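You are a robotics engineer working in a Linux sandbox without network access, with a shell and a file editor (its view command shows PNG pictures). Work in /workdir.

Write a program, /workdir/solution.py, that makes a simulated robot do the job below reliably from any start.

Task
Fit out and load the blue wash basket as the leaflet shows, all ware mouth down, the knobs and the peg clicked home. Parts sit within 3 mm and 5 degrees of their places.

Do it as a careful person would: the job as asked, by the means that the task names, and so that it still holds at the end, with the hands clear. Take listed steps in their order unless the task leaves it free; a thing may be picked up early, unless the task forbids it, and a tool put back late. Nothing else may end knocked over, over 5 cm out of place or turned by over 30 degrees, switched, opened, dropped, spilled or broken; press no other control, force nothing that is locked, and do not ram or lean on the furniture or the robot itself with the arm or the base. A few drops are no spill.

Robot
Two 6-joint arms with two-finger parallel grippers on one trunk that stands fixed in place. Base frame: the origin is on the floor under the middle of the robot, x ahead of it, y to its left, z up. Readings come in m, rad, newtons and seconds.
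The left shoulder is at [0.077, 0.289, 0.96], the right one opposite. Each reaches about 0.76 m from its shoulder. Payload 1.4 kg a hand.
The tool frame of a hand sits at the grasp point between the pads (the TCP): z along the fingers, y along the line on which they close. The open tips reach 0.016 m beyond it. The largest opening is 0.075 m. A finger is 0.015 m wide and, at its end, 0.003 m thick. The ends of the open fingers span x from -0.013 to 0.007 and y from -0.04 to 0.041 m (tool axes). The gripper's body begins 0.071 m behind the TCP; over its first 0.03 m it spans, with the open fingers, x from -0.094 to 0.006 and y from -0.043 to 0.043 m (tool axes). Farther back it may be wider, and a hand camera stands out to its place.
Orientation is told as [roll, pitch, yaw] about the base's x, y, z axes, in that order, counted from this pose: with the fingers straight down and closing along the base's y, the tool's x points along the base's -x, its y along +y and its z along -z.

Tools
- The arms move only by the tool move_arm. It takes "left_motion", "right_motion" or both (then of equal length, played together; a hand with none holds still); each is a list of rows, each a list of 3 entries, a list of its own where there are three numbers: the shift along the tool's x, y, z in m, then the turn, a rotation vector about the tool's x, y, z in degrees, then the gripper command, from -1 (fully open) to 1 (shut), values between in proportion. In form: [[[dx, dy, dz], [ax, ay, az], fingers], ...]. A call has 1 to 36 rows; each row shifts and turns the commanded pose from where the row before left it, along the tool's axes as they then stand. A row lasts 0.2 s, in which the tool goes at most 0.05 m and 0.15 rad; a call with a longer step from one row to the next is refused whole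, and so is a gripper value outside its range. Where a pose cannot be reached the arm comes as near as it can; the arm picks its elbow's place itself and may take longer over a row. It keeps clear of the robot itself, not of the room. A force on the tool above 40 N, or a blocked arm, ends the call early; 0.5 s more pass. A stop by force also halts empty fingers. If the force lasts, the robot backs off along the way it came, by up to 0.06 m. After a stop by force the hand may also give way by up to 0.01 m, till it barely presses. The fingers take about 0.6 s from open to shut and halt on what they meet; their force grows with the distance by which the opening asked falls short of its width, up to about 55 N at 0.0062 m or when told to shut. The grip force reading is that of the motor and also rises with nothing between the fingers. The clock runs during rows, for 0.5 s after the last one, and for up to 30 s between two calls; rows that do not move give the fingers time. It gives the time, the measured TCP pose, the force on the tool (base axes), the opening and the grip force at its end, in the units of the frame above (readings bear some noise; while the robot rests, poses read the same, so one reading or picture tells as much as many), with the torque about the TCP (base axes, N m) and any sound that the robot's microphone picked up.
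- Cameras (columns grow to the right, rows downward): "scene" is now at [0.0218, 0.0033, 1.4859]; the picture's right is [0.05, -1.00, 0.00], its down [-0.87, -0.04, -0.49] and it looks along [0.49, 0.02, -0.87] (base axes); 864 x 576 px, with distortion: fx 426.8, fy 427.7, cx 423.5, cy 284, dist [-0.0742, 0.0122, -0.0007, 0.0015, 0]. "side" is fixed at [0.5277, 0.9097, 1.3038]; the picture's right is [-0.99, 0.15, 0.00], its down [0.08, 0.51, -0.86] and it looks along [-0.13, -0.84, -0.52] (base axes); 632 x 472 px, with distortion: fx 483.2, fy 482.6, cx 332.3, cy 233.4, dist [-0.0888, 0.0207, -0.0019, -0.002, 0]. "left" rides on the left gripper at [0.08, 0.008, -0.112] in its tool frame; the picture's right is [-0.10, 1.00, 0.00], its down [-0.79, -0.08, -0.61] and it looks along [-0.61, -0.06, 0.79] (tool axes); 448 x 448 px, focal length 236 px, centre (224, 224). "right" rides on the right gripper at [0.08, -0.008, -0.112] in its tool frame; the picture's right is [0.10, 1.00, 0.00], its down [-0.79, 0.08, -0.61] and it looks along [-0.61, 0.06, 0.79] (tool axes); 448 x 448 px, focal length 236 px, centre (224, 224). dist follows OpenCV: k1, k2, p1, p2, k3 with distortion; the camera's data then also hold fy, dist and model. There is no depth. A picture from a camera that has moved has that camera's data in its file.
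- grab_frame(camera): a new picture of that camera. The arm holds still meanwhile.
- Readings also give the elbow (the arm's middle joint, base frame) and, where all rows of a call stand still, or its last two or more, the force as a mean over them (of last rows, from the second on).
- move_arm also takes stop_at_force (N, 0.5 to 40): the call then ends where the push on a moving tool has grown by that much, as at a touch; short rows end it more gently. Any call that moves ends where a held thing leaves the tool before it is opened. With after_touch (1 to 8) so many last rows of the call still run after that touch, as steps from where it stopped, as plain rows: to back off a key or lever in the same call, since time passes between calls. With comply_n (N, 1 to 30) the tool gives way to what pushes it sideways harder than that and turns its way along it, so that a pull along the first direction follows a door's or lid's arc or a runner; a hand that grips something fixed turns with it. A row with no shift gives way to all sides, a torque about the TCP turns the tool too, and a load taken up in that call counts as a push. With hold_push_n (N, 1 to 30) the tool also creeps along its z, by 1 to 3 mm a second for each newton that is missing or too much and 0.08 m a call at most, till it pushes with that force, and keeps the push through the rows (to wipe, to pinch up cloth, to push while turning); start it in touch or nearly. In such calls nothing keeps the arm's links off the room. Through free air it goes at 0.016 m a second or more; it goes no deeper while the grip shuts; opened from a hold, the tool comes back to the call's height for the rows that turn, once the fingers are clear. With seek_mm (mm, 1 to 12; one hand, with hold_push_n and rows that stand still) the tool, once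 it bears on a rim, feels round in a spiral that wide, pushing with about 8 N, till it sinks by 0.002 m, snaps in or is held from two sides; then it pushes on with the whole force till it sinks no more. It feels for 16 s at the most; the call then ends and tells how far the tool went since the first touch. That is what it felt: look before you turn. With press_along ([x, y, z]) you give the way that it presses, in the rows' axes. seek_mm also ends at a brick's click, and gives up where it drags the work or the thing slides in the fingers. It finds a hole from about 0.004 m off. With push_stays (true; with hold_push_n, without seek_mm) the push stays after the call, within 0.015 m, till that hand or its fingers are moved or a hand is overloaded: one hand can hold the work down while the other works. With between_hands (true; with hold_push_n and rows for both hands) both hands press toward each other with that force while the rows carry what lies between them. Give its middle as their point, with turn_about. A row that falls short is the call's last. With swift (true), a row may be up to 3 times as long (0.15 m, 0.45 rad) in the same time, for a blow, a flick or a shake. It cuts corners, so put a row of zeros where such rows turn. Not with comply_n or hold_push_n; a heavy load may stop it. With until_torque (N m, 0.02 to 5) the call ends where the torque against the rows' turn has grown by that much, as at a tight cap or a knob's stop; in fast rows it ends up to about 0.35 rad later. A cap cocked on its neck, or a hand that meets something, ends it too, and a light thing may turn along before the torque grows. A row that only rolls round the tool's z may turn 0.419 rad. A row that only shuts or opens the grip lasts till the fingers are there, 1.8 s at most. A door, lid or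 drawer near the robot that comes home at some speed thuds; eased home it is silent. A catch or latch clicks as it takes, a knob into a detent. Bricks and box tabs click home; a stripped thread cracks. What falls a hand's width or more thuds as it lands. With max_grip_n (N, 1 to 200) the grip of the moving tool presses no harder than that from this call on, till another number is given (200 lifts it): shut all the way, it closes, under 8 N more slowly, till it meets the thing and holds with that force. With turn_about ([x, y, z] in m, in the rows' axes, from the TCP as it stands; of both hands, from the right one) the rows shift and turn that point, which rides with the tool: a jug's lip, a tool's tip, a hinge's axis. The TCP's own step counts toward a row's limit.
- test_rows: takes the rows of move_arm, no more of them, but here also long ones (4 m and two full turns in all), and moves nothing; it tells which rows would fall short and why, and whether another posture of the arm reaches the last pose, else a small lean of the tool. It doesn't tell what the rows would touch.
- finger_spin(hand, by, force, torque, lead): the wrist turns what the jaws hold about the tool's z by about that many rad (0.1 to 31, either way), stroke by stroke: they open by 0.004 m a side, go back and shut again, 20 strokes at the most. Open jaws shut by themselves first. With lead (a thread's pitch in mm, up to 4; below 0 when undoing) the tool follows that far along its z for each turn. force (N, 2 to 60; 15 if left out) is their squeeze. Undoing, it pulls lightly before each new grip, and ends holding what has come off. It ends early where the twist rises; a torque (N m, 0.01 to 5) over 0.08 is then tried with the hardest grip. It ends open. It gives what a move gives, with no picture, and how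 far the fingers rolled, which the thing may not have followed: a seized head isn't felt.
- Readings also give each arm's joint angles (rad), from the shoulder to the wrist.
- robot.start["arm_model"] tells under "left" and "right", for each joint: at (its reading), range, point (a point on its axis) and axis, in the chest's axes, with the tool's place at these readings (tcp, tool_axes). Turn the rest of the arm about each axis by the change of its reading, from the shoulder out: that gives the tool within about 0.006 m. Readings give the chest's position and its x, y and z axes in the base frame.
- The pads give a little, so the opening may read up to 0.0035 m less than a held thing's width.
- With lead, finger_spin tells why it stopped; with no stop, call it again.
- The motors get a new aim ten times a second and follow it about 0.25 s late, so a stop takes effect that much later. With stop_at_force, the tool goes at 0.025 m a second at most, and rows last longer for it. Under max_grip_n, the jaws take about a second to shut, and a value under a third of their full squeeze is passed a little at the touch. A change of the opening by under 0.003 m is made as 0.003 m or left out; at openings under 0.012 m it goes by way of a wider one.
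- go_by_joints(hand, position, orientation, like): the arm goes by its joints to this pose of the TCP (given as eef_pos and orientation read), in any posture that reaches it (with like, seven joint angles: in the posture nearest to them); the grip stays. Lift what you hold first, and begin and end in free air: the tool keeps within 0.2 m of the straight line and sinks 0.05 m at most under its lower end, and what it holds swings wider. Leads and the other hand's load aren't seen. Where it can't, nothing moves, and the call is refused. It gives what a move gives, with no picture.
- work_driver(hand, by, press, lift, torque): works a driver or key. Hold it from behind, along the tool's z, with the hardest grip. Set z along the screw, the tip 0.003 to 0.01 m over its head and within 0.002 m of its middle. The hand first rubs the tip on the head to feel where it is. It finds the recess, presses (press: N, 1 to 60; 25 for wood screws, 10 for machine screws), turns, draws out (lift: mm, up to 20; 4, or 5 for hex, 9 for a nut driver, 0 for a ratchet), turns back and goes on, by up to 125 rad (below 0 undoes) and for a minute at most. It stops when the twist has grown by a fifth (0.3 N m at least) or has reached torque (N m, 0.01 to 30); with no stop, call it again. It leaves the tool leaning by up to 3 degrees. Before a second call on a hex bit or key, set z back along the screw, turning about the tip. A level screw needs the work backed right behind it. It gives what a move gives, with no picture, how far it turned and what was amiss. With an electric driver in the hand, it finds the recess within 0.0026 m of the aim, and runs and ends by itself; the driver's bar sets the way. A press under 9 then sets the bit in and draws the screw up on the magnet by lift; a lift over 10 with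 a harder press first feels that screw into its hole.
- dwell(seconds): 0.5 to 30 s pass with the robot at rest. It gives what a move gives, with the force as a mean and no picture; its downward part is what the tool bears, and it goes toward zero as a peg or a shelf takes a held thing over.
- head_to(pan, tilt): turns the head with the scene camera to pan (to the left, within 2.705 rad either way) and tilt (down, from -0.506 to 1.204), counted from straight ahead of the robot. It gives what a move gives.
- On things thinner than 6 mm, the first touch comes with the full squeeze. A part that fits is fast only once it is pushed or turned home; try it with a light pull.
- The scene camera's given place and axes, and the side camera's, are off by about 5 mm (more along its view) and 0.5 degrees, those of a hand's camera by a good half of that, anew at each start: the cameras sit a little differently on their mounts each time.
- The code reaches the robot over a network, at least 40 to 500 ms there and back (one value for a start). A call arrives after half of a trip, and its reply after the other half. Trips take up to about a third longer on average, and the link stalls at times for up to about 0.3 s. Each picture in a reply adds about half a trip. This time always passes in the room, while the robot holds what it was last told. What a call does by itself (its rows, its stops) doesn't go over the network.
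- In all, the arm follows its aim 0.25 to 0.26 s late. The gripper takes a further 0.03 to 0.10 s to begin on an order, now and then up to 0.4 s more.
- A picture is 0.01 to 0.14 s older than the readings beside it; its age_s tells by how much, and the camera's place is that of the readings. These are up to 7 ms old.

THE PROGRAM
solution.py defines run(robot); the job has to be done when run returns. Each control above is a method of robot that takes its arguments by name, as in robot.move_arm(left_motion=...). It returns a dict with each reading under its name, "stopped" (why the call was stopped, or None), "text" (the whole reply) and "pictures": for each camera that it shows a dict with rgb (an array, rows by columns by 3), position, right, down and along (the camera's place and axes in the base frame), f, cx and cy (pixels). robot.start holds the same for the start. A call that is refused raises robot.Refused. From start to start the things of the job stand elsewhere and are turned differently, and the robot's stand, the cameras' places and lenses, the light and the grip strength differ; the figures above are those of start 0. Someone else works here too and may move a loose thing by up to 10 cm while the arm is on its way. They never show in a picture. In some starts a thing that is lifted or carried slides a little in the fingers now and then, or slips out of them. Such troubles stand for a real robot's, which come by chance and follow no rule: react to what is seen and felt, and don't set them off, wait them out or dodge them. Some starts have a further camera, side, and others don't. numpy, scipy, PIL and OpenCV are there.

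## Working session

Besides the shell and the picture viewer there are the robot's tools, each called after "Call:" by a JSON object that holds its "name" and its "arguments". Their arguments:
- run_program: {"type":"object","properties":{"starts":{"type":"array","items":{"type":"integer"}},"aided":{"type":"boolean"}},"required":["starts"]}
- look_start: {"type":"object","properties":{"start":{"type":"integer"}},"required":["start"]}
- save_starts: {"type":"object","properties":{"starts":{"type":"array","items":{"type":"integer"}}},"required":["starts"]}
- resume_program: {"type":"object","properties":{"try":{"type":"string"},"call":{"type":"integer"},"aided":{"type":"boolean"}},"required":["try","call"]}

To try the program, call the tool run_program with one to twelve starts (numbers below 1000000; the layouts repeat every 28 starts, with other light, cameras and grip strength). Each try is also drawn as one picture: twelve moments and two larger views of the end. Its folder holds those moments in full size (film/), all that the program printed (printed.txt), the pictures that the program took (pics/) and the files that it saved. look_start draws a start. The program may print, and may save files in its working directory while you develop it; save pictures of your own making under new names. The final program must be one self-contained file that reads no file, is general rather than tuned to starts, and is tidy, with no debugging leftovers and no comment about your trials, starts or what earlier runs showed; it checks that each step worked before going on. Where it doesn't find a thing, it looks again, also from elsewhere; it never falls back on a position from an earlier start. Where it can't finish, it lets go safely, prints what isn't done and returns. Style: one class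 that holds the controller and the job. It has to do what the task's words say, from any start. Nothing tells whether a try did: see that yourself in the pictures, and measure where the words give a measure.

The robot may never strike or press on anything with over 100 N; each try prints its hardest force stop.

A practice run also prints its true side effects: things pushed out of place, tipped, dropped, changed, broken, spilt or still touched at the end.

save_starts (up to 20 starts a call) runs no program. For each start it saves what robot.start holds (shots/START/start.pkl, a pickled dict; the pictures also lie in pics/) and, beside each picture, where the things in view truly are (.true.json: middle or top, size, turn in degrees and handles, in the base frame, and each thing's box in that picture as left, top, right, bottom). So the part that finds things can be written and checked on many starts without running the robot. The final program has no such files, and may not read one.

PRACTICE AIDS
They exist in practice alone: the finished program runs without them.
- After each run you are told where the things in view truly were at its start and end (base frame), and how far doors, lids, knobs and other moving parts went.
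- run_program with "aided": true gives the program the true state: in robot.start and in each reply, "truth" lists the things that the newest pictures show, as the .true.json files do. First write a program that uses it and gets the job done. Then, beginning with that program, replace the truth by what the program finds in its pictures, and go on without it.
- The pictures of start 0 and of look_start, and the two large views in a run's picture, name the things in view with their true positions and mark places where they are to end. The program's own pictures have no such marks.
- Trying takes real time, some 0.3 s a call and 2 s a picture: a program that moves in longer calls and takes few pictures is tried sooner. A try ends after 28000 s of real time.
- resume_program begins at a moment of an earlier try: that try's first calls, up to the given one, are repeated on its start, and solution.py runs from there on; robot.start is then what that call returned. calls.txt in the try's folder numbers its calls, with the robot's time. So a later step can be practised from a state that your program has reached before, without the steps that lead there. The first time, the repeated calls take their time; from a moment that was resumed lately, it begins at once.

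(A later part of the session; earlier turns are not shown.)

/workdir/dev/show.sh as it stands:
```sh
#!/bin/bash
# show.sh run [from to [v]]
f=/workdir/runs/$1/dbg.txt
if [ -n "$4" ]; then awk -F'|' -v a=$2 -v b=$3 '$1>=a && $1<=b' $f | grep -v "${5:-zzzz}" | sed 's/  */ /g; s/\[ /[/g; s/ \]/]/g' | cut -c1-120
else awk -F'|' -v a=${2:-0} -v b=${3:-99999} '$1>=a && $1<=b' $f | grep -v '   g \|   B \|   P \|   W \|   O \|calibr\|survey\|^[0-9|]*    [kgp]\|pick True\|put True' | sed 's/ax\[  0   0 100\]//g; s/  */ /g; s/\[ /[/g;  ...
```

Call:
{"name": "run_program", "arguments": {"starts": [84,86,87,88,89,91,93,96,97,99,104,105], "aided": true}}

```text
start 84: the program ran to its end; ended at 509 s after 191 calls; force stops 0; side effects: none; picture: runs/016_start84/film.png
truly, at the start (base frame, m): wash basket middle [0.5, 0.052, 0.789], turned -29.0 degrees; lower divider middle [0.355, 0.38, 0.767], turned -94.0 degrees; upper divider middle [0.423, 0.375, 0.767], turned -94.0 degrees; lower divider middle [0.389, 0.378, 0.767], turned -94.0 degrees; upper divider middle [0.457, 0.373, 0.767], turned -94.0 degrees; sauce pot middle [0.518, -0.26, 0.779], turned -90.0 degrees; sauce pot middle [0.435, -0.177, 0.779], turned -90.0 degrees; sauce pot middle [0.601, -0.343, 0.779], turned -90.0 degrees; tasting cup middle [0.435, -0.343, 0.781], turned -90.0 degrees; tasting cup middle [0.601, -0.177, 0.781], turned -90.0 degrees; tasting cup middle [0.435, -0.26, 0.781], turned -90.0 degrees; milk pot middle [0.518, -0.343, 0.779], turned -90.0 degrees; milk pot middle [0.518, -0.177, 0.779], turned -90.0 degrees; milk pot middle [0.601, -0.26, 0.779], turned -90.0 degrees; hold-down grid middle [0.57, 0.366, 0.761], turned -94.0 degrees; lock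 knob middle [0.333, -0.136, 0.758], turned 167.0 degrees
truly, at the end (base frame, m): wash basket middle [0.396, 0.004, 0.789], turned -88.0 degrees; lower divider middle [0.355, 0.38, 0.767], turned -94.0 degrees; upper divider middle [0.423, 0.375, 0.767], turned -94.0 degrees; lower divider middle [0.389, 0.378, 0.767], turned -94.0 degrees; upper divider middle [0.457, 0.373, 0.767], turned -94.0 degrees; sauce pot middle [0.518, -0.26, 0.779], turned -90.0 degrees; sauce pot middle [0.435, -0.177, 0.779], turned -90.0 degrees; sauce pot middle [0.601, -0.343, 0.779], turned -90.0 degrees; tasting cup middle [0.435, -0.343, 0.781], turned -90.0 degrees; tasting cup middle [0.601, -0.177, 0.781], turned -90.0 degrees; tasting cup middle [0.435, -0.26, 0.781], turned -90.0 degrees; milk pot middle [0.518, -0.343, 0.779], turned -90.0 degrees; milk pot middle [0.518, -0.177, 0.779], turned -90.0 degrees; milk pot middle [0.601, -0.26, 0.779], turned -90.0 degrees; hold-down grid middle [0.57, 0.366, 0.761], turned -94.0 degrees; lock knob middle [0.333, -0.136, 0.758], turned 167.0 degrees
^^^^^^^^^^^^^^^^^
  File "solution.py", line 1311, in hand_views
    yield self.look_at(hand, apply(self.trays[0][1], [x, y, 0]), 0.3)
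          ~~~~~~~~~~~~^^^^^^^^^^^^^^^^^^^^^^^^^^^^^^^^^^^^^^^^^^^^^^^
  File "solution.py", line 1237, in look_at
    return self.look(hand)
           ~~~~~~~~~^^^^^^
  File "solution.py", line 1177, in look
    view = make_view(self.robot.grab_frame(camera=hand)["pictures"][hand])
                     ~~~~~~~~~~~~~~~~~~~~~^^^^^^^^^^^^^
  File "solution.py", line 1827, in call
    if _N[0] > _G.get('_CAP', 900) + _G.get('_CALL', 0): raise RuntimeError('cap')
                                                         ^^^^^^^^^^^^^^^^^^^^^^^^^
RuntimeError: cap

cpu 140 calls 191

start 86: the program ran to its end; ended at 338 s after 191 calls; force stops 0; side effects: wb peg is still touched; picture: runs/016_start86/film.png
truly, at the start (base frame, m): wash basket middle [0.504, 0.142, 0.789], turned 177.0 degrees; lower divider middle [0.416, 0.485, 0.767], turned -91.0 degrees; upper divider middle [0.484, 0.484, 0.767], turned -91.0 degrees; lower divider middle [0.45, 0.484, 0.767], turned -91.0 degrees; upper divider middle [0.518, 0.483, 0.767], turned -91.0 degrees; sauce pot middle [0.568, -0.16, 0.779], turned -90.0 degrees; sauce pot middle [0.485, -0.077, 0.779], turned -90.0 degrees; sauce pot middle [0.651, -0.243, 0.779], turned -90.0 degrees; tasting cup middle [0.485, -0.243, 0.781], turned -90.0 degrees; tasting cup middle [0.651, -0.077, 0.781], turned -90.0 degrees; tasting cup middle [0.485, -0.16, 0.781], turned -90.0 degrees; milk pot middle [0.568, -0.243, 0.779], turned -90.0 degrees; milk pot middle [0.568, -0.077, 0.779], turned -90.0 degrees; milk pot middle [0.651, -0.16, 0.779], turned -90.0 degrees; hold-down grid middle [0.631, 0.481, 0.761], turned -91.0 degrees; lock knob middle [0.407, -0.021, 0.75], turned -8.0 degrees
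truly, at the end (base frame, m): wash basket middle [0.432, 0.133, 0.789], turned -94.0 degrees; lower divider middle [0.416, 0.485, 0.767], turned -91.0 degrees; upper divider middle [0.484, 0.484, 0.767], turned -91.0 degrees; lower divider middle [0.45, 0.484, 0.767], turned -91.0 degrees; upper divider middle [0.518, 0.483, 0.767], turned -91.0 degrees; sauce pot middle [0.568, -0.16, 0.779], turned -90.0 degrees; sauce pot middle [0.485, -0.077, 0.779], turned -90.0 degrees; sauce pot middle [0.651, -0.243, 0.779], turned -90.0 degrees; tasting cup middle [0.485, -0.243, 0.781], turned -90.0 degrees; tasting cup middle [0.651, -0.077, 0.781], turned -90.0 degrees; tasting cup middle [0.485, -0.16, 0.781], turned -90.0 degrees; milk pot middle [0.568, -0.243, 0.779], turned -90.0 degrees; milk pot middle [0.568, -0.077, 0.779], turned -90.0 degrees; milk pot middle [0.651, -0.16, 0.779], turned -90.0 degrees; hold-down grid middle [0.631, 0.481, 0.761], turned -91.0 degrees; lock knob middle [0.407, -0.021, 0.75], turned -8.0 degrees
 return self.drive(hand, path, **options) or self.make_way(hand) and self.drive(hand, path[-2:], **options)
           ~~~~~~~~~~^^^^^^^^^^^^^^^^^^^^^^^
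  File "solution.py", line 958, in drive
    played = self.send(hand, commands + commands[-1:] * rest)
  File "solution.py", line 931, in send
    self.take_reply(self.robot.move_arm(**{hand + "_motion": rows[i:i + 36]}, **options))
                    ~~~~~~~~~~~~~~~~~~~^^^^^^^^^^^^^^^^^^^^^^^^^^^^^^^^^^^^^^^^^^^^^^^^^
  File "solution.py", line 1827, in call
    if _N[0] > _G.get('_CAP', 900) + _G.get('_CALL', 0): raise RuntimeError('cap')
                                                         ^^^^^^^^^^^^^^^^^^^^^^^^^
RuntimeError: cap

cpu 70 calls 191

start 87: the program ran to its end; ended at 329 s after 166 calls; force stops 0; side effects: wb peg on the floor; picture: runs/016_start87/film.png
truly, at the start (base frame, m): wash basket middle [0.504, 0.067, 0.789], turned 4.0 degrees; lower divider middle [0.45, 0.345, 0.767], turned -90.0 degrees; upper divider middle [0.518, 0.345, 0.767], turned -90.0 degrees; lower divider middle [0.484, 0.345, 0.767], turned -90.0 degrees; upper divider middle [0.552, 0.345, 0.767], turned -90.0 degrees; sauce pot middle [0.623, -0.247, 0.779], turned -90.0 degrees; sauce pot middle [0.54, -0.165, 0.779], turned -90.0 degrees; sauce pot middle [0.706, -0.33, 0.779], turned -90.0 degrees; tasting cup middle [0.54, -0.331, 0.781], turned -90.0 degrees; tasting cup middle [0.706, -0.164, 0.781], turned -90.0 degrees; tasting cup middle [0.54, -0.248, 0.781], turned -90.0 degrees; milk pot middle [0.623, -0.33, 0.779], turned -90.0 degrees; milk pot middle [0.623, -0.164, 0.779], turned -90.0 degrees; milk pot middle [0.706, -0.247, 0.779], turned -90.0 degrees; hold-down grid middle [0.683, 0.424, 0.761], turned -77.0 degrees; lock knob middle [0.453, -0.137, 0.758], turned -14.0 degrees
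truly, at the end (base frame, m): wash basket middle [0.493, 0.029, 0.789], turned -90.0 degrees; lower divider middle [0.45, 0.345, 0.767], turned -90.0 degrees; upper divider middle [0.518, 0.345, 0.767], turned -90.0 degrees; lower divider middle [0.484, 0.345, 0.767], turned -90.0 degrees; upper divider middle [0.552, 0.345, 0.767], turned -90.0 degrees; sauce pot middle [0.623, -0.247, 0.779], turned -90.0 degrees; sauce pot middle [0.54, -0.165, 0.779], turned -90.0 degrees; sauce pot middle [0.706, -0.33, 0.779], turned -90.0 degrees; tasting cup middle [0.54, -0.331, 0.781], turned -90.0 degrees; tasting cup middle [0.706, -0.164, 0.781], turned -90.0 degrees; tasting cup middle [0.54, -0.248, 0.781], turned -90.0 degrees; milk pot middle [0.623, -0.33, 0.779], turned -90.0 degrees; milk pot middle [0.623, -0.164, 0.779], turned -90.0 degrees; milk pot middle [0.706, -0.247, 0.779], turned -90.0 degrees; hold-down grid middle [0.683, 0.424, 0.761], turned -77.0 degrees; lock knob middle [0.453, -0.137, 0.758], turned -14.0 degrees
Not done: 1 x peg
Not done: 2 x lower divider
Not done: 2 x upper divider
Not done: 3 x sauce pot
Not done: 3 x tasting cup
Not done: 3 x milk pot
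Not done: 1 x grid
Not done: 2 x knob
cpu 56 calls 166

start 88: the program ran to its end; ended at 365 s after 191 calls; force stops 0; side effects: wb peg is still touched; picture: runs/016_start88/film.png
truly, at the start (base frame, m): wash basket middle [0.493, 0.07, 0.789], turned -90.0 degrees; lower divider middle [0.349, 0.424, 0.767], turned -93.0 degrees; upper divider middle [0.417, 0.42, 0.767], turned -93.0 degrees; lower divider middle [0.383, 0.422, 0.767], turned -93.0 degrees; upper divider middle [0.451, 0.418, 0.767], turned -93.0 degrees; sauce pot middle [0.518, -0.21, 0.779], turned -90.0 degrees; sauce pot middle [0.435, -0.127, 0.779], turned -90.0 degrees; sauce pot middle [0.601, -0.293, 0.779], turned -90.0 degrees; tasting cup middle [0.435, -0.293, 0.781], turned -90.0 degrees; tasting cup middle [0.601, -0.127, 0.781], turned -90.0 degrees; tasting cup middle [0.435, -0.21, 0.781], turned -90.0 degrees; milk pot middle [0.518, -0.293, 0.779], turned -90.0 degrees; milk pot middle [0.518, -0.127, 0.779], turned -90.0 degrees; milk pot middle [0.601, -0.21, 0.779], turned -90.0 degrees; hold-down grid middle [0.564, 0.411, 0.761], turned -93.0 degrees; lock knob middle [0.33, -0.07, 0.75], turned -86.0 degrees
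truly, at the end (base frame, m): wash basket middle [0.404, 0.067, 0.789], turned -91.0 degrees; lower divider middle [0.349, 0.424, 0.767], turned -93.0 degrees; upper divider middle [0.417, 0.42, 0.767], turned -93.0 degrees; lower divider middle [0.383, 0.422, 0.767], turned -93.0 degrees; upper divider middle [0.451, 0.418, 0.767], turned -93.0 degrees; sauce pot middle [0.518, -0.21, 0.779], turned -90.0 degrees; sauce pot middle [0.435, -0.127, 0.779], turned -90.0 degrees; sauce pot middle [0.601, -0.293, 0.779], turned -90.0 degrees; tasting cup middle [0.435, -0.293, 0.781], turned -90.0 degrees; tasting cup middle [0.601, -0.127, 0.781], turned -90.0 degrees; tasting cup middle [0.435, -0.21, 0.781], turned -90.0 degrees; milk pot middle [0.518, -0.293, 0.779], turned -90.0 degrees; milk pot middle [0.518, -0.127, 0.779], turned -90.0 degrees; milk pot middle [0.601, -0.21, 0.779], turned -90.0 degrees; hold-down grid middle [0.564, 0.411, 0.761], turned -93.0 degrees; lock knob middle [0.33, -0.07, 0.75], turned -86.0 degrees
 return self.drive(hand, path, **options) or self.make_way(hand) and self.drive(hand, path[-2:], **options)
           ~~~~~~~~~~^^^^^^^^^^^^^^^^^^^^^^^
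  File "solution.py", line 958, in drive
    played = self.send(hand, commands + commands[-1:] * rest)
  File "solution.py", line 931, in send
    self.take_reply(self.robot.move_arm(**{hand + "_motion": rows[i:i + 36]}, **options))
                    ~~~~~~~~~~~~~~~~~~~^^^^^^^^^^^^^^^^^^^^^^^^^^^^^^^^^^^^^^^^^^^^^^^^^
  File "solution.py", line 1827, in call
    if _N[0] > _G.get('_CAP', 900) + _G.get('_CALL', 0): raise RuntimeError('cap')
                                                         ^^^^^^^^^^^^^^^^^^^^^^^^^
RuntimeError: cap

cpu 78 calls 191

start 89: the program ran to its end; ended at 345 s after 191 calls; force stops 0; side effects: wb peg is still touched; picture: runs/016_start89/film.png
truly, at the start (base frame, m): wash basket middle [0.49, 0.147, 0.789], turned 170.0 degrees; lower divider middle [0.401, 0.452, 0.767], turned -90.0 degrees; upper divider middle [0.469, 0.452, 0.767], turned -90.0 degrees; lower divider middle [0.435, 0.452, 0.767], turned -90.0 degrees; upper divider middle [0.503, 0.452, 0.767], turned -90.0 degrees; sauce pot middle [0.568, -0.16, 0.779], turned -90.0 degrees; sauce pot middle [0.485, -0.077, 0.779], turned -90.0 degrees; sauce pot middle [0.651, -0.243, 0.779], turned -90.0 degrees; tasting cup middle [0.485, -0.243, 0.781], turned -90.0 degrees; tasting cup middle [0.651, -0.077, 0.781], turned -90.0 degrees; tasting cup middle [0.485, -0.16, 0.781], turned -90.0 degrees; milk pot middle [0.568, -0.243, 0.779], turned -90.0 degrees; milk pot middle [0.568, -0.077, 0.779], turned -90.0 degrees; milk pot middle [0.651, -0.16, 0.779], turned -90.0 degrees; hold-down grid middle [0.616, 0.452, 0.761], turned -90.0 degrees; lock knob middle [0.362, -0.114, 0.75], turned -105.0 degrees
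truly, at the end (base frame, m): wash basket middle [0.434, 0.103, 0.789], turned -94.0 degrees; lower divider middle [0.401, 0.452, 0.767], turned -90.0 degrees; upper divider middle [0.469, 0.452, 0.767], turned -90.0 degrees; lower divider middle [0.435, 0.452, 0.767], turned -90.0 degrees; upper divider middle [0.503, 0.452, 0.767], turned -90.0 degrees; sauce pot middle [0.568, -0.16, 0.779], turned -90.0 degrees; sauce pot middle [0.487, -0.075, 0.779], turned -91.0 degrees; sauce pot middle [0.651, -0.243, 0.779], turned -90.0 degrees; tasting cup middle [0.485, -0.243, 0.781], turned -90.0 degrees; tasting cup middle [0.651, -0.077, 0.781], turned -90.0 degrees; tasting cup middle [0.485, -0.16, 0.781], turned -90.0 degrees; milk pot middle [0.568, -0.243, 0.779], turned -90.0 degrees; milk pot middle [0.568, -0.077, 0.779], turned -90.0 degrees; milk pot middle [0.651, -0.16, 0.779], turned -90.0 degrees; hold-down grid middle [0.616, 0.452, 0.761], turned -90.0 degrees; lock knob middle [0.362, -0.114, 0.75], turned -105.0 degrees
 return self.drive(hand, path, **options) or self.make_way(hand) and self.drive(hand, path[-2:], **options)
           ~~~~~~~~~~^^^^^^^^^^^^^^^^^^^^^^^
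  File "solution.py", line 958, in drive
    played = self.send(hand, commands + commands[-1:] * rest)
  File "solution.py", line 931, in send
    self.take_reply(self.robot.move_arm(**{hand + "_motion": rows[i:i + 36]}, **options))
                    ~~~~~~~~~~~~~~~~~~~^^^^^^^^^^^^^^^^^^^^^^^^^^^^^^^^^^^^^^^^^^^^^^^^^
  File "solution.py", line 1827, in call
    if _N[0] > _G.get('_CAP', 900) + _G.get('_CALL', 0): raise RuntimeError('cap')
                                                         ^^^^^^^^^^^^^^^^^^^^^^^^^
RuntimeError: cap

cpu 64 calls 191

start 91: the program ran to its end; ended at 535 s after 191 calls; force stops 0; side effects: wb peg on the floor; picture: runs/016_start91/film.png
truly, at the start (base frame, m): wash basket middle [0.472, 0.168, 0.789], turned 16.0 degrees; lower divider middle [0.367, 0.488, 0.767], turned -90.0 degrees; upper divider middle [0.435, 0.488, 0.767], turned -90.0 degrees; lower divider middle [0.401, 0.488, 0.767], turned -90.0 degrees; upper divider middle [0.469, 0.488, 0.767], turned -90.0 degrees; sauce pot middle [0.518, -0.156, 0.779], turned -88.0 degrees; sauce pot middle [0.433, -0.075, 0.779], turned -88.0 degrees; sauce pot middle [0.603, -0.237, 0.779], turned -88.0 degrees; tasting cup middle [0.437, -0.241, 0.781], turned -88.0 degrees; tasting cup middle [0.599, -0.071, 0.781], turned -88.0 degrees; tasting cup middle [0.435, -0.158, 0.781], turned -88.0 degrees; milk pot middle [0.52, -0.239, 0.779], turned -88.0 degrees; milk pot middle [0.516, -0.073, 0.779], turned -88.0 degrees; milk pot middle [0.601, -0.154, 0.779], turned -88.0 degrees; hold-down grid middle [0.582, 0.488, 0.761], turned -90.0 degrees; lock knob middle [0.525, -0.293, 0.754], turned 3.0 degrees
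truly, at the end (base frame, m): wash basket middle [0.401, 0.104, 0.789], turned -88.0 degrees; lower divider middle [0.367, 0.488, 0.767], turned -90.0 degrees; upper divider middle [0.435, 0.488, 0.767], turned -90.0 degrees; lower divider middle [0.401, 0.488, 0.767], turned -90.0 degrees; upper divider middle [0.469, 0.488, 0.767], turned -90.0 degrees; sauce pot middle [0.518, -0.156, 0.779], turned -88.0 degrees; sauce pot middle [0.433, -0.075, 0.779], turned -88.0 degrees; sauce pot middle [0.603, -0.237, 0.779], turned -88.0 degrees; tasting cup middle [0.437, -0.241, 0.781], turned -88.0 degrees; tasting cup middle [0.599, -0.071, 0.781], turned -88.0 degrees; tasting cup middle [0.435, -0.158, 0.781], turned -88.0 degrees; milk pot middle [0.52, -0.239, 0.779], turned -88.0 degrees; milk pot middle [0.516, -0.073, 0.779], turned -88.0 degrees; milk pot middle [0.601, -0.154, 0.779], turned -88.0 degrees; hold-down grid middle [0.582, 0.488, 0.761], turned -90.0 degrees; lock knob middle [0.525, -0.293, 0.754], turned 3.0 degrees
tion.py", line 1381, in search
    return any(self.collect(view, kind, self.on_table, fallen=True)
               for view in chain(self.scene_views(), self.hand_views()))
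  File "solution.py", line 1382, in <genexpr>
    for view in chain(self.scene_views(), self.hand_views()))
                ~~~~~^^^^^^^^^^^^^^^^^^^^^^^^^^^^^^^^^^^^^^^
  File "solution.py", line 1304, in scene_views
    self.robot.head_to(pan=pan, tilt=tilt)
    ~~~~~~~~~~~~~~~~~~^^^^^^^^^^^^^^^^^^^^
  File "solution.py", line 1827, in call
    if _N[0] > _G.get('_CAP', 900) + _G.get('_CALL', 0): raise RuntimeError('cap')
                                                         ^^^^^^^^^^^^^^^^^^^^^^^^^
RuntimeError: cap

cpu 142 calls 191

start 93: the program ran to its end; ended at 344 s after 191 calls; force stops 0; side effects: wb peg is still touched; picture: runs/016_start93/film.png
truly, at the start (base frame, m): wash basket middle [0.463, 0.037, 0.789], turned -177.0 degrees; lower divider middle [0.413, 0.355, 0.767], turned -91.0 degrees; upper divider middle [0.481, 0.354, 0.767], turned -91.0 degrees; lower divider middle [0.447, 0.355, 0.767], turned -91.0 degrees; upper divider middle [0.515, 0.354, 0.767], turned -91.0 degrees; sauce pot middle [0.568, -0.26, 0.779], turned -90.0 degrees; sauce pot middle [0.485, -0.177, 0.779], turned -90.0 degrees; sauce pot middle [0.651, -0.343, 0.779], turned -90.0 degrees; tasting cup middle [0.485, -0.343, 0.781], turned -90.0 degrees; tasting cup middle [0.651, -0.177, 0.781], turned -90.0 degrees; tasting cup middle [0.485, -0.26, 0.781], turned -90.0 degrees; milk pot middle [0.568, -0.343, 0.779], turned -90.0 degrees; milk pot middle [0.568, -0.177, 0.779], turned -90.0 degrees; milk pot middle [0.651, -0.26, 0.779], turned -90.0 degrees; hold-down grid middle [0.696, 0.368, 0.761], turned 178.0 degrees; lock knob middle [0.41, -0.177, 0.758], turned -90.0 degrees
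truly, at the end (base frame, m): wash basket middle [0.43, 0.013, 0.789], turned -90.0 degrees; lower divider middle [0.413, 0.355, 0.767], turned -91.0 degrees; upper divider middle [0.481, 0.354, 0.767], turned -91.0 degrees; lower divider middle [0.447, 0.355, 0.767], turned -91.0 degrees; upper divider middle [0.515, 0.354, 0.767], turned -91.0 degrees; sauce pot middle [0.568, -0.26, 0.779], turned -90.0 degrees; sauce pot middle [0.485, -0.177, 0.779], turned -90.0 degrees; sauce pot middle [0.651, -0.343, 0.779], turned -90.0 degrees; tasting cup middle [0.485, -0.343, 0.781], turned -90.0 degrees; tasting cup middle [0.651, -0.177, 0.781], turned -90.0 degrees; tasting cup middle [0.485, -0.26, 0.781], turned -90.0 degrees; milk pot middle [0.568, -0.343, 0.779], turned -90.0 degrees; milk pot middle [0.568, -0.177, 0.779], turned -90.0 degrees; milk pot middle [0.651, -0.26, 0.779], turned -90.0 degrees; hold-down grid middle [0.696, 0.368, 0.761], turned 178.0 degrees; lock knob middle [0.41, -0.177, 0.758], turned -90.0 degrees
 return self.drive(hand, path, **options) or self.make_way(hand) and self.drive(hand, path[-2:], **options)
           ~~~~~~~~~~^^^^^^^^^^^^^^^^^^^^^^^
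  File "solution.py", line 958, in drive
    played = self.send(hand, commands + commands[-1:] * rest)
  File "solution.py", line 931, in send
    self.take_reply(self.robot.move_arm(**{hand + "_motion": rows[i:i + 36]}, **options))
                    ~~~~~~~~~~~~~~~~~~~^^^^^^^^^^^^^^^^^^^^^^^^^^^^^^^^^^^^^^^^^^^^^^^^^
  File "solution.py", line 1827, in call
    if _N[0] > _G.get('_CAP', 900) + _G.get('_CALL', 0): raise RuntimeError('cap')
                                                         ^^^^^^^^^^^^^^^^^^^^^^^^^
RuntimeError: cap

cpu 73 calls 191

start 96: the program ran to its end; ended at 326 s after 191 calls; force stops 0; side effects: wb peg is still touched; picture: runs/016_start96/film.png
truly, at the start (base frame, m): wash basket middle [0.487, 0.145, 0.789], turned 115.0 degrees; lower divider middle [0.4, 0.445, 0.767], turned -90.0 degrees; upper divider middle [0.468, 0.445, 0.767], turned -90.0 degrees; lower divider middle [0.434, 0.445, 0.767], turned -90.0 degrees; upper divider middle [0.502, 0.445, 0.767], turned -90.0 degrees; sauce pot middle [0.568, -0.16, 0.779], turned -90.0 degrees; sauce pot middle [0.485, -0.077, 0.779], turned -90.0 degrees; sauce pot middle [0.651, -0.243, 0.779], turned -90.0 degrees; tasting cup middle [0.485, -0.243, 0.781], turned -90.0 degrees; tasting cup middle [0.651, -0.077, 0.781], turned -90.0 degrees; tasting cup middle [0.485, -0.16, 0.781], turned -90.0 degrees; milk pot middle [0.568, -0.243, 0.779], turned -90.0 degrees; milk pot middle [0.568, -0.077, 0.779], turned -90.0 degrees; milk pot middle [0.651, -0.16, 0.779], turned -90.0 degrees; hold-down grid middle [0.664, 0.507, 0.761], turned 103.0 degrees; lock knob middle [0.361, -0.087, 0.75], turned 59.0 degrees
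truly, at the end (base frame, m): wash basket middle [0.434, 0.109, 0.789], turned -92.0 degrees; lower divider middle [0.4, 0.445, 0.767], turned -90.0 degrees; upper divider middle [0.468, 0.445, 0.767], turned -90.0 degrees; lower divider middle [0.434, 0.445, 0.767], turned -90.0 degrees; upper divider middle [0.502, 0.445, 0.767], turned -90.0 degrees; sauce pot middle [0.568, -0.16, 0.779], turned -90.0 degrees; sauce pot middle [0.485, -0.077, 0.779], turned -90.0 degrees; sauce pot middle [0.651, -0.243, 0.779], turned -90.0 degrees; tasting cup middle [0.485, -0.243, 0.781], turned -90.0 degrees; tasting cup middle [0.651, -0.077, 0.781], turned -90.0 degrees; tasting cup middle [0.485, -0.16, 0.781], turned -90.0 degrees; milk pot middle [0.568, -0.243, 0.779], turned -90.0 degrees; milk pot middle [0.568, -0.077, 0.779], turned -90.0 degrees; milk pot middle [0.651, -0.16, 0.779], turned -90.0 degrees; hold-down grid middle [0.664, 0.507, 0.761], turned 103.0 degrees; lock knob middle [0.361, -0.087, 0.75], turned 59.0 degrees
 return self.drive(hand, path, **options) or self.make_way(hand) and self.drive(hand, path[-2:], **options)
           ~~~~~~~~~~^^^^^^^^^^^^^^^^^^^^^^^
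  File "solution.py", line 958, in drive
    played = self.send(hand, commands + commands[-1:] * rest)
  File "solution.py", line 931, in send
    self.take_reply(self.robot.move_arm(**{hand + "_motion": rows[i:i + 36]}, **options))
                    ~~~~~~~~~~~~~~~~~~~^^^^^^^^^^^^^^^^^^^^^^^^^^^^^^^^^^^^^^^^^^^^^^^^^
  File "solution.py", line 1827, in call
    if _N[0] > _G.get('_CAP', 900) + _G.get('_CALL', 0): raise RuntimeError('cap')
                                                         ^^^^^^^^^^^^^^^^^^^^^^^^^
RuntimeError: cap

cpu 52 calls 191

start 97: the program ran to its end; ended at 428 s after 153 calls; force stops 0; side effects: none; picture: runs/016_start97/film.png
truly, at the start (base frame, m): wash basket middle [0.459, 0.142, 0.789], turned 21.0 degrees; lower divider middle [0.301, 0.453, 0.767], turned -92.0 degrees; upper divider middle [0.369, 0.45, 0.767], turned -92.0 degrees; lower divider middle [0.335, 0.452, 0.767], turned -92.0 degrees; upper divider middle [0.403, 0.449, 0.767], turned -92.0 degrees; sauce pot middle [0.468, -0.16, 0.779], turned -90.0 degrees; sauce pot middle [0.385, -0.077, 0.779], turned -90.0 degrees; sauce pot middle [0.551, -0.243, 0.779], turned -90.0 degrees; tasting cup middle [0.385, -0.243, 0.781], turned -90.0 degrees; tasting cup middle [0.551, -0.077, 0.781], turned -90.0 degrees; tasting cup middle [0.385, -0.16, 0.781], turned -90.0 degrees; milk pot middle [0.468, -0.243, 0.779], turned -90.0 degrees; milk pot middle [0.468, -0.077, 0.779], turned -90.0 degrees; milk pot middle [0.551, -0.16, 0.779], turned -90.0 degrees; hold-down grid middle [0.598, 0.502, 0.761], turned -19.0 degrees; lock knob middle [0.257, -0.054, 0.751], turned 76.0 degrees
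truly, at the end (base frame, m): wash basket middle [0.404, 0.1, 0.789], turned -90.0 degrees; lower divider middle [0.301, 0.453, 0.767], turned -92.0 degrees; upper divider middle [0.369, 0.45, 0.767], turned -92.0 degrees; lower divider middle [0.335, 0.452, 0.767], turned -92.0 degrees; upper divider middle [0.404, 0.449, 0.767], turned -92.0 degrees; sauce pot middle [0.467, -0.162, 0.779], turned -90.0 degrees; sauce pot middle [0.383, -0.079, 0.779], turned -90.0 degrees; sauce pot middle [0.55, -0.244, 0.779], turned -90.0 degrees; tasting cup middle [0.385, -0.245, 0.781], turned -90.0 degrees; tasting cup middle [0.55, -0.078, 0.781], turned -89.0 degrees; tasting cup middle [0.384, -0.162, 0.781], turned -90.0 degrees; milk pot middle [0.468, -0.245, 0.779], turned -90.0 degrees; milk pot middle [0.467, -0.079, 0.779], turned -90.0 degrees; milk pot middle [0.55, -0.161, 0.779], turned -90.0 degrees; hold-down grid middle [0.598, 0.502, 0.761], turned -19.0 degrees; lock knob middle [0.257, -0.054, 0.751], turned 76.0 degrees
Not done: 1 x peg
Not done: 2 x lower divider
Not done: 2 x upper divider
Not done: 3 x sauce pot
Not done: 3 x tasting cup
Not done: 3 x milk pot
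Not done: 1 x grid
Not done: 2 x knob
cpu 147 calls 153

start 99: the program ran to its end; ended at 217 s after 92 calls; force stops 0; side effects: wb peg on the floor; picture: runs/016_start99/film.png
truly, at the start (base frame, m): wash basket middle [0.426, 0.02, 0.789], turned -3.0 degrees; lower divider middle [0.36, 0.308, 0.767], turned -90.0 degrees; upper divider middle [0.428, 0.307, 0.767], turned -90.0 degrees; lower divider middle [0.394, 0.308, 0.767], turned -90.0 degrees; upper divider middle [0.462, 0.307, 0.767], turned -90.0 degrees; sauce pot middle [0.518, -0.26, 0.779], turned -90.0 degrees; sauce pot middle [0.435, -0.177, 0.779], turned -90.0 degrees; sauce pot middle [0.601, -0.343, 0.779], turned -90.0 degrees; tasting cup middle [0.435, -0.343, 0.781], turned -90.0 degrees; tasting cup middle [0.601, -0.177, 0.781], turned -90.0 degrees; tasting cup middle [0.435, -0.26, 0.781], turned -90.0 degrees; milk pot middle [0.518, -0.343, 0.779], turned -90.0 degrees; milk pot middle [0.518, -0.177, 0.779], turned -90.0 degrees; milk pot middle [0.601, -0.26, 0.779], turned -90.0 degrees; hold-down grid middle [0.575, 0.307, 0.761], turned -90.0 degrees; lock knob middle [0.314, -0.133, 0.754], turned -63.0 degrees
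truly, at the end (base frame, m): wash basket middle [0.393, 0.009, 0.789], turned -89.0 degrees; lower divider middle [0.36, 0.308, 0.767], turned -90.0 degrees; upper divider middle [0.428, 0.307, 0.767], turned -90.0 degrees; lower divider middle [0.394, 0.308, 0.767], turned -90.0 degrees; upper divider middle [0.462, 0.307, 0.767], turned -90.0 degrees; sauce pot middle [0.518, -0.26, 0.779], turned -90.0 degrees; sauce pot middle [0.435, -0.177, 0.779], turned -90.0 degrees; sauce pot middle [0.601, -0.343, 0.779], turned -90.0 degrees; tasting cup middle [0.435, -0.343, 0.781], turned -90.0 degrees; tasting cup middle [0.601, -0.177, 0.781], turned -90.0 degrees; tasting cup middle [0.435, -0.26, 0.781], turned -90.0 degrees; milk pot middle [0.518, -0.343, 0.779], turned -90.0 degrees; milk pot middle [0.518, -0.177, 0.779], turned -90.0 degrees; milk pot middle [0.601, -0.26, 0.779], turned -90.0 degrees; hold-down grid middle [0.575, 0.307, 0.761], turned -90.0 degrees; lock knob middle [0.314, -0.133, 0.754], turned -63.0 degrees
Not done: 1 x peg
Not done: 2 x lower divider
Not done: 2 x upper divider
Not done: 3 x sauce pot
Not done: 3 x tasting cup
Not done: 3 x milk pot
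Not done: 1 x grid
Not done: 2 x knob
cpu 40 calls 92

start 104: the program ran to its end; ended at 319 s after 191 calls; force stops 0; side effects: wb peg is still touched; picture: runs/016_start104/film.png
truly, at the start (base frame, m): wash basket middle [0.521, 0.035, 0.789], turned -96.0 degrees; lower divider middle [0.4, 0.345, 0.767], turned -90.0 degrees; upper divider middle [0.468, 0.345, 0.767], turned -90.0 degrees; lower divider middle [0.434, 0.345, 0.767], turned -90.0 degrees; upper divider middle [0.502, 0.345, 0.767], turned -90.0 degrees; sauce pot middle [0.568, -0.26, 0.779], turned -90.0 degrees; sauce pot middle [0.485, -0.177, 0.779], turned -90.0 degrees; sauce pot middle [0.651, -0.343, 0.779], turned -90.0 degrees; tasting cup middle [0.485, -0.343, 0.781], turned -90.0 degrees; tasting cup middle [0.651, -0.177, 0.781], turned -90.0 degrees; tasting cup middle [0.485, -0.26, 0.781], turned -90.0 degrees; milk pot middle [0.568, -0.343, 0.779], turned -90.0 degrees; milk pot middle [0.568, -0.177, 0.779], turned -90.0 degrees; milk pot middle [0.651, -0.26, 0.779], turned -90.0 degrees; hold-down grid middle [0.63, 0.36, 0.761], turned 92.0 degrees; lock knob middle [0.369, -0.117, 0.751], turned 24.0 degrees
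truly, at the end (base frame, m): wash basket middle [0.448, 0.023, 0.789], turned -94.0 degrees; lower divider middle [0.4, 0.345, 0.767], turned -90.0 degrees; upper divider middle [0.468, 0.345, 0.767], turned -90.0 degrees; lower divider middle [0.434, 0.345, 0.767], turned -90.0 degrees; upper divider middle [0.502, 0.345, 0.767], turned -90.0 degrees; sauce pot middle [0.568, -0.26, 0.779], turned -90.0 degrees; sauce pot middle [0.485, -0.177, 0.779], turned -90.0 degrees; sauce pot middle [0.651, -0.343, 0.779], turned -90.0 degrees; tasting cup middle [0.485, -0.343, 0.781], turned -90.0 degrees; tasting cup middle [0.651, -0.177, 0.781], turned -90.0 degrees; tasting cup middle [0.485, -0.26, 0.781], turned -90.0 degrees; milk pot middle [0.568, -0.343, 0.779], turned -90.0 degrees; milk pot middle [0.568, -0.177, 0.779], turned -90.0 degrees; milk pot middle [0.651, -0.26, 0.779], turned -90.0 degrees; hold-down grid middle [0.63, 0.36, 0.761], turned 92.0 degrees; lock knob middle [0.369, -0.117, 0.751], turned 24.0 degrees
                      ~~~~~~~~~~^^^^^^^^^^^^^^^^^^^
  File "solution.py", line 1851, in g
    m = before(self, *a, **k) if before else None; r = f(self, *a, **k)
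                                                       ~^^^^^^^^^^^^^^^
  File "solution.py", line 1196, in watch
    view = self.look(hand)
  File "solution.py", line 1177, in look
    view = make_view(self.robot.grab_frame(camera=hand)["pictures"][hand])
                     ~~~~~~~~~~~~~~~~~~~~~^^^^^^^^^^^^^
  File "solution.py", line 1827, in call
    if _N[0] > _G.get('_CAP', 900) + _G.get('_CALL', 0): raise RuntimeError('cap')
                                                         ^^^^^^^^^^^^^^^^^^^^^^^^^
RuntimeError: cap

cpu 65 calls 191

start 105: the program ran to its end; ended at 436 s after 191 calls; force stops 0; side effects: wb peg is still touched; picture: runs/016_start105/film.png
truly, at the start (base frame, m): wash basket middle [0.517, 0.035, 0.789], turned 177.0 degrees; lower divider middle [0.407, 0.381, 0.767], turned -93.0 degrees; upper divider middle [0.475, 0.377, 0.767], turned -93.0 degrees; lower divider middle [0.441, 0.379, 0.767], turned -93.0 degrees; upper divider middle [0.509, 0.375, 0.767], turned -93.0 degrees; sauce pot middle [0.568, -0.26, 0.779], turned -90.0 degrees; sauce pot middle [0.485, -0.177, 0.779], turned -90.0 degrees; sauce pot middle [0.651, -0.343, 0.779], turned -90.0 degrees; tasting cup middle [0.485, -0.343, 0.781], turned -90.0 degrees; tasting cup middle [0.651, -0.177, 0.781], turned -90.0 degrees; tasting cup middle [0.485, -0.26, 0.781], turned -90.0 degrees; milk pot middle [0.568, -0.343, 0.779], turned -90.0 degrees; milk pot middle [0.568, -0.177, 0.779], turned -90.0 degrees; milk pot middle [0.651, -0.26, 0.779], turned -90.0 degrees; hold-down grid middle [0.68, 0.424, 0.761], turned -165.0 degrees; lock knob middle [0.364, -0.177, 0.754], turned -12.0 degrees
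truly, at the end (base frame, m): wash basket middle [0.434, 0.005, 0.789], turned -93.0 degrees; lower divider middle [0.407, 0.381, 0.767], turned -93.0 degrees; upper divider middle [0.475, 0.377, 0.767], turned -93.0 degrees; lower divider middle [0.441, 0.379, 0.767], turned -93.0 degrees; upper divider middle [0.509, 0.375, 0.767], turned -93.0 degrees; sauce pot middle [0.568, -0.26, 0.779], turned -90.0 degrees; sauce pot middle [0.485, -0.177, 0.779], turned -90.0 degrees; sauce pot middle [0.651, -0.343, 0.779], turned -90.0 degrees; tasting cup middle [0.485, -0.343, 0.781], turned -90.0 degrees; tasting cup middle [0.651, -0.177, 0.781], turned -90.0 degrees; tasting cup middle [0.49, -0.267, 0.781], turned -89.0 degrees; milk pot middle [0.568, -0.343, 0.779], turned -90.0 degrees; milk pot middle [0.568, -0.177, 0.779], turned -90.0 degrees; milk pot middle [0.651, -0.26, 0.779], turned -90.0 degrees; hold-down grid middle [0.68, 0.424, 0.761], turned -165.0 degrees; lock knob middle [0.364, -0.177, 0.754], turned -12.0 degrees
 return self.drive(hand, path, **options) or self.make_way(hand) and self.drive(hand, path[-2:], **options)
           ~~~~~~~~~~^^^^^^^^^^^^^^^^^^^^^^^
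  File "solution.py", line 958, in drive
    played = self.send(hand, commands + commands[-1:] * rest)
  File "solution.py", line 931, in send
    self.take_reply(self.robot.move_arm(**{hand + "_motion": rows[i:i + 36]}, **options))
                    ~~~~~~~~~~~~~~~~~~~^^^^^^^^^^^^^^^^^^^^^^^^^^^^^^^^^^^^^^^^^^^^^^^^^
  File "solution.py", line 1827, in call
    if _N[0] > _G.get('_CAP', 900) + _G.get('_CALL', 0): raise RuntimeError('cap')
                                                         ^^^^^^^^^^^^^^^^^^^^^^^^^
RuntimeError: cap

cpu 105 calls 191
```

```bash
cd /workdir; for s in 84 86 87 88 89 91 93 96 97 99 104 105; do echo "== $s"; dev/show.sh 016_start$s | grep -v 'drag\|knob' | sed 's/ -> place.*//; s/examine peg/ex/; s/PLAN peg \[.*\] ax[^]]*\] \(l\|r\)/PLAN \1/' | head -14 | tr '\n' ';' | cut -c1-520; echo; done
```

```text
== 84
51 ex True [326 -299 758] ax[-69 72 3] ;51 PLAN right tilt -90 w20 cost 15 -> stage [352 -290 758] ax[0 -100 0];73 ex True [356 -291 758] ax[-2 -100 3] ;73 PLAN right tilt 64 w20 cost 11;106 CHECK peg False [0. 0. 9.9] ;111 ex True [345 6 759] ax[-99 -14 5] ;111 PLAN left tilt -0 w31 cost 17 -> stage [333 210 750] ax[100 0 0];136 ex True [334 215 749] ax[100 0 -2] ;136 PLAN left tilt 60 w20 cost 11;168 SOUND heard: thud;175 CHECK peg False [0. 0. 9.4] ;180 ex False [294 -2 804] ;191 Traceback (most recent call last

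== 86
51 ex True [422 -208 756] ax[48 -88 2] ;51 PLAN right tilt -90 w20 cost 19 -> stage [417 -184 758] ax[0 -100 0];71 ex True [413 -184 758] ax[-1 -100 3] ;71 PLAN right tilt 64 w20 cost 11;191 Traceback (most recent call last):;

== 87
51 ex True [411 -343 750] ax[-96 28 -5] ;51 PLAN right tilt -90 w20 cost 18 -> stage [449 -200 758] ax[0 -100 0];73 ex True [443 -201 757] ax[0 -100 3] ;73 PLAN right tilt 64 w20 cost 11;132 SOUND heard: thud;133 SOUND heard: thud;140 CHECK peg False [0. 0. 0.5] ;145 ex False [385 27 795] ;165 search peg False [];165 STEP peg False;

== 88
53 ex True [332 -273 756] ax[77 64 -2] ;53 PLAN right tilt -0 w31 cost 16 -> stage [365 -245 758] ax[-50 87 0];73 ex True [368 -245 758] ax[-48 88 2] ;73 PLAN right tilt 60 w20 cost 11;191 Traceback (most recent call last):;

== 89
51 ex True [360 -214 750] ax[-100 3 -6] ;51 PLAN right tilt -90 w20 cost 16 -> stage [402 -67 758] ax[-87 50 0];72 ex True [401 -67 760] ax[-88 48 8] ;72 PLAN left tilt -40 w20 cost 10;191 Traceback (most recent call last):;

== 91
53 ex True [293 -213 750] ax[71 70 2] ;53 PLAN right tilt 90 w20 cost 15 -> stage [343 -167 758] ax[-50 87 0];73 ex True [338 -169 758] ax[-50 87 2] ;73 PLAN left tilt -40 w20 cost 10;121 CHECK peg False [0. 0. 10.1] ;126 ex False [293 101 805] ;129 search peg True ['[360 128 757] ax[0 0 -100]'];133 ex True [357 124 760] ax[-82 -56 5] ;133 PLAN left tilt -90 w20 cost 18 -> stage [533 258 750] ax[0 100 0];153 ex True [538 257 751] ax[2 100 -1] ;153 PLAN left tilt 60 w20 cost 12;177 SOUND heard: thud;184 CHECK peg Fa

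== 93
51 ex True [412 -315 757] ax[-92 39 4] ;51 PLAN right tilt -0 w31 cost 19 -> stage [396 -248 758] ax[0 -100 0];72 ex True [387 -248 757] ax[0 -100 1] ;72 PLAN right tilt 60 w20 cost 11;191 Traceback (most recent call last):;

== 96
63 ex True [409 -200 757] ax[-8 100 -1] ;63 PLAN right tilt 60 w20 cost 11;191 Traceback (most recent call last):;

== 97
36 refind True [497 142 740] -88;56 ex True [290 -226 758] ax[-97 -24 5] ;68 PLAN left tilt -0 w31 cost 21 -> stage [393 273 750] ax[87 50 0];80 pick False open 43.7 F 0;85 ex True [303 -187 758] ax[80 60 -5] ;85 PLAN left tilt -0 w31 cost 19 -> stage [393 273 750] ax[50 87 0];111 ex True [392 283 749] ax[49 87 1] ;111 PLAN left tilt 60 w20 cost 11;147 CHECK peg False [0. 0. 8.3] ;152 ex True [278 136 749] ax[-66 -75 1] ;152 PLAN None;152 STEP peg False;

== 99
51 ex True [369 -278 757] ax[73 -68 -4] ;51 PLAN right tilt -0 w31 cost 18 -> stage [349 -340 758] ax[0 -100 0];66 SOUND heard: thud, thud;71 ex False [348 -339 771] ax[0 -100 0] ;91 search peg False [];91 STEP peg False;

== 104
51 ex True [408 -221 757] ax[-87 -49 6] ;51 PLAN right tilt -0 w31 cost 19 -> stage [402 -169 758] ax[0 -100 0];71 ex True [405 -167 758] ax[1 -100 1] ;71 PLAN right tilt 60 w20 cost 11;191 Traceback (most recent call last):;

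== 105
51 ex True [419 -322 759] ax[87 49 -2] ;51 PLAN right tilt 90 w20 cost 15 -> stage [410 -274 758] ax[0 100 0];71 ex True [409 -275 757] ax[1 100 -3] ;71 PLAN right tilt 60 w20 cost 11;137 put False;146 set_aside True;151 ex True [407 -274 754] ax[-1 100 2] ;151 PLAN right tilt 56 w20 cost 13;191 Traceback (most recent call last):;
```

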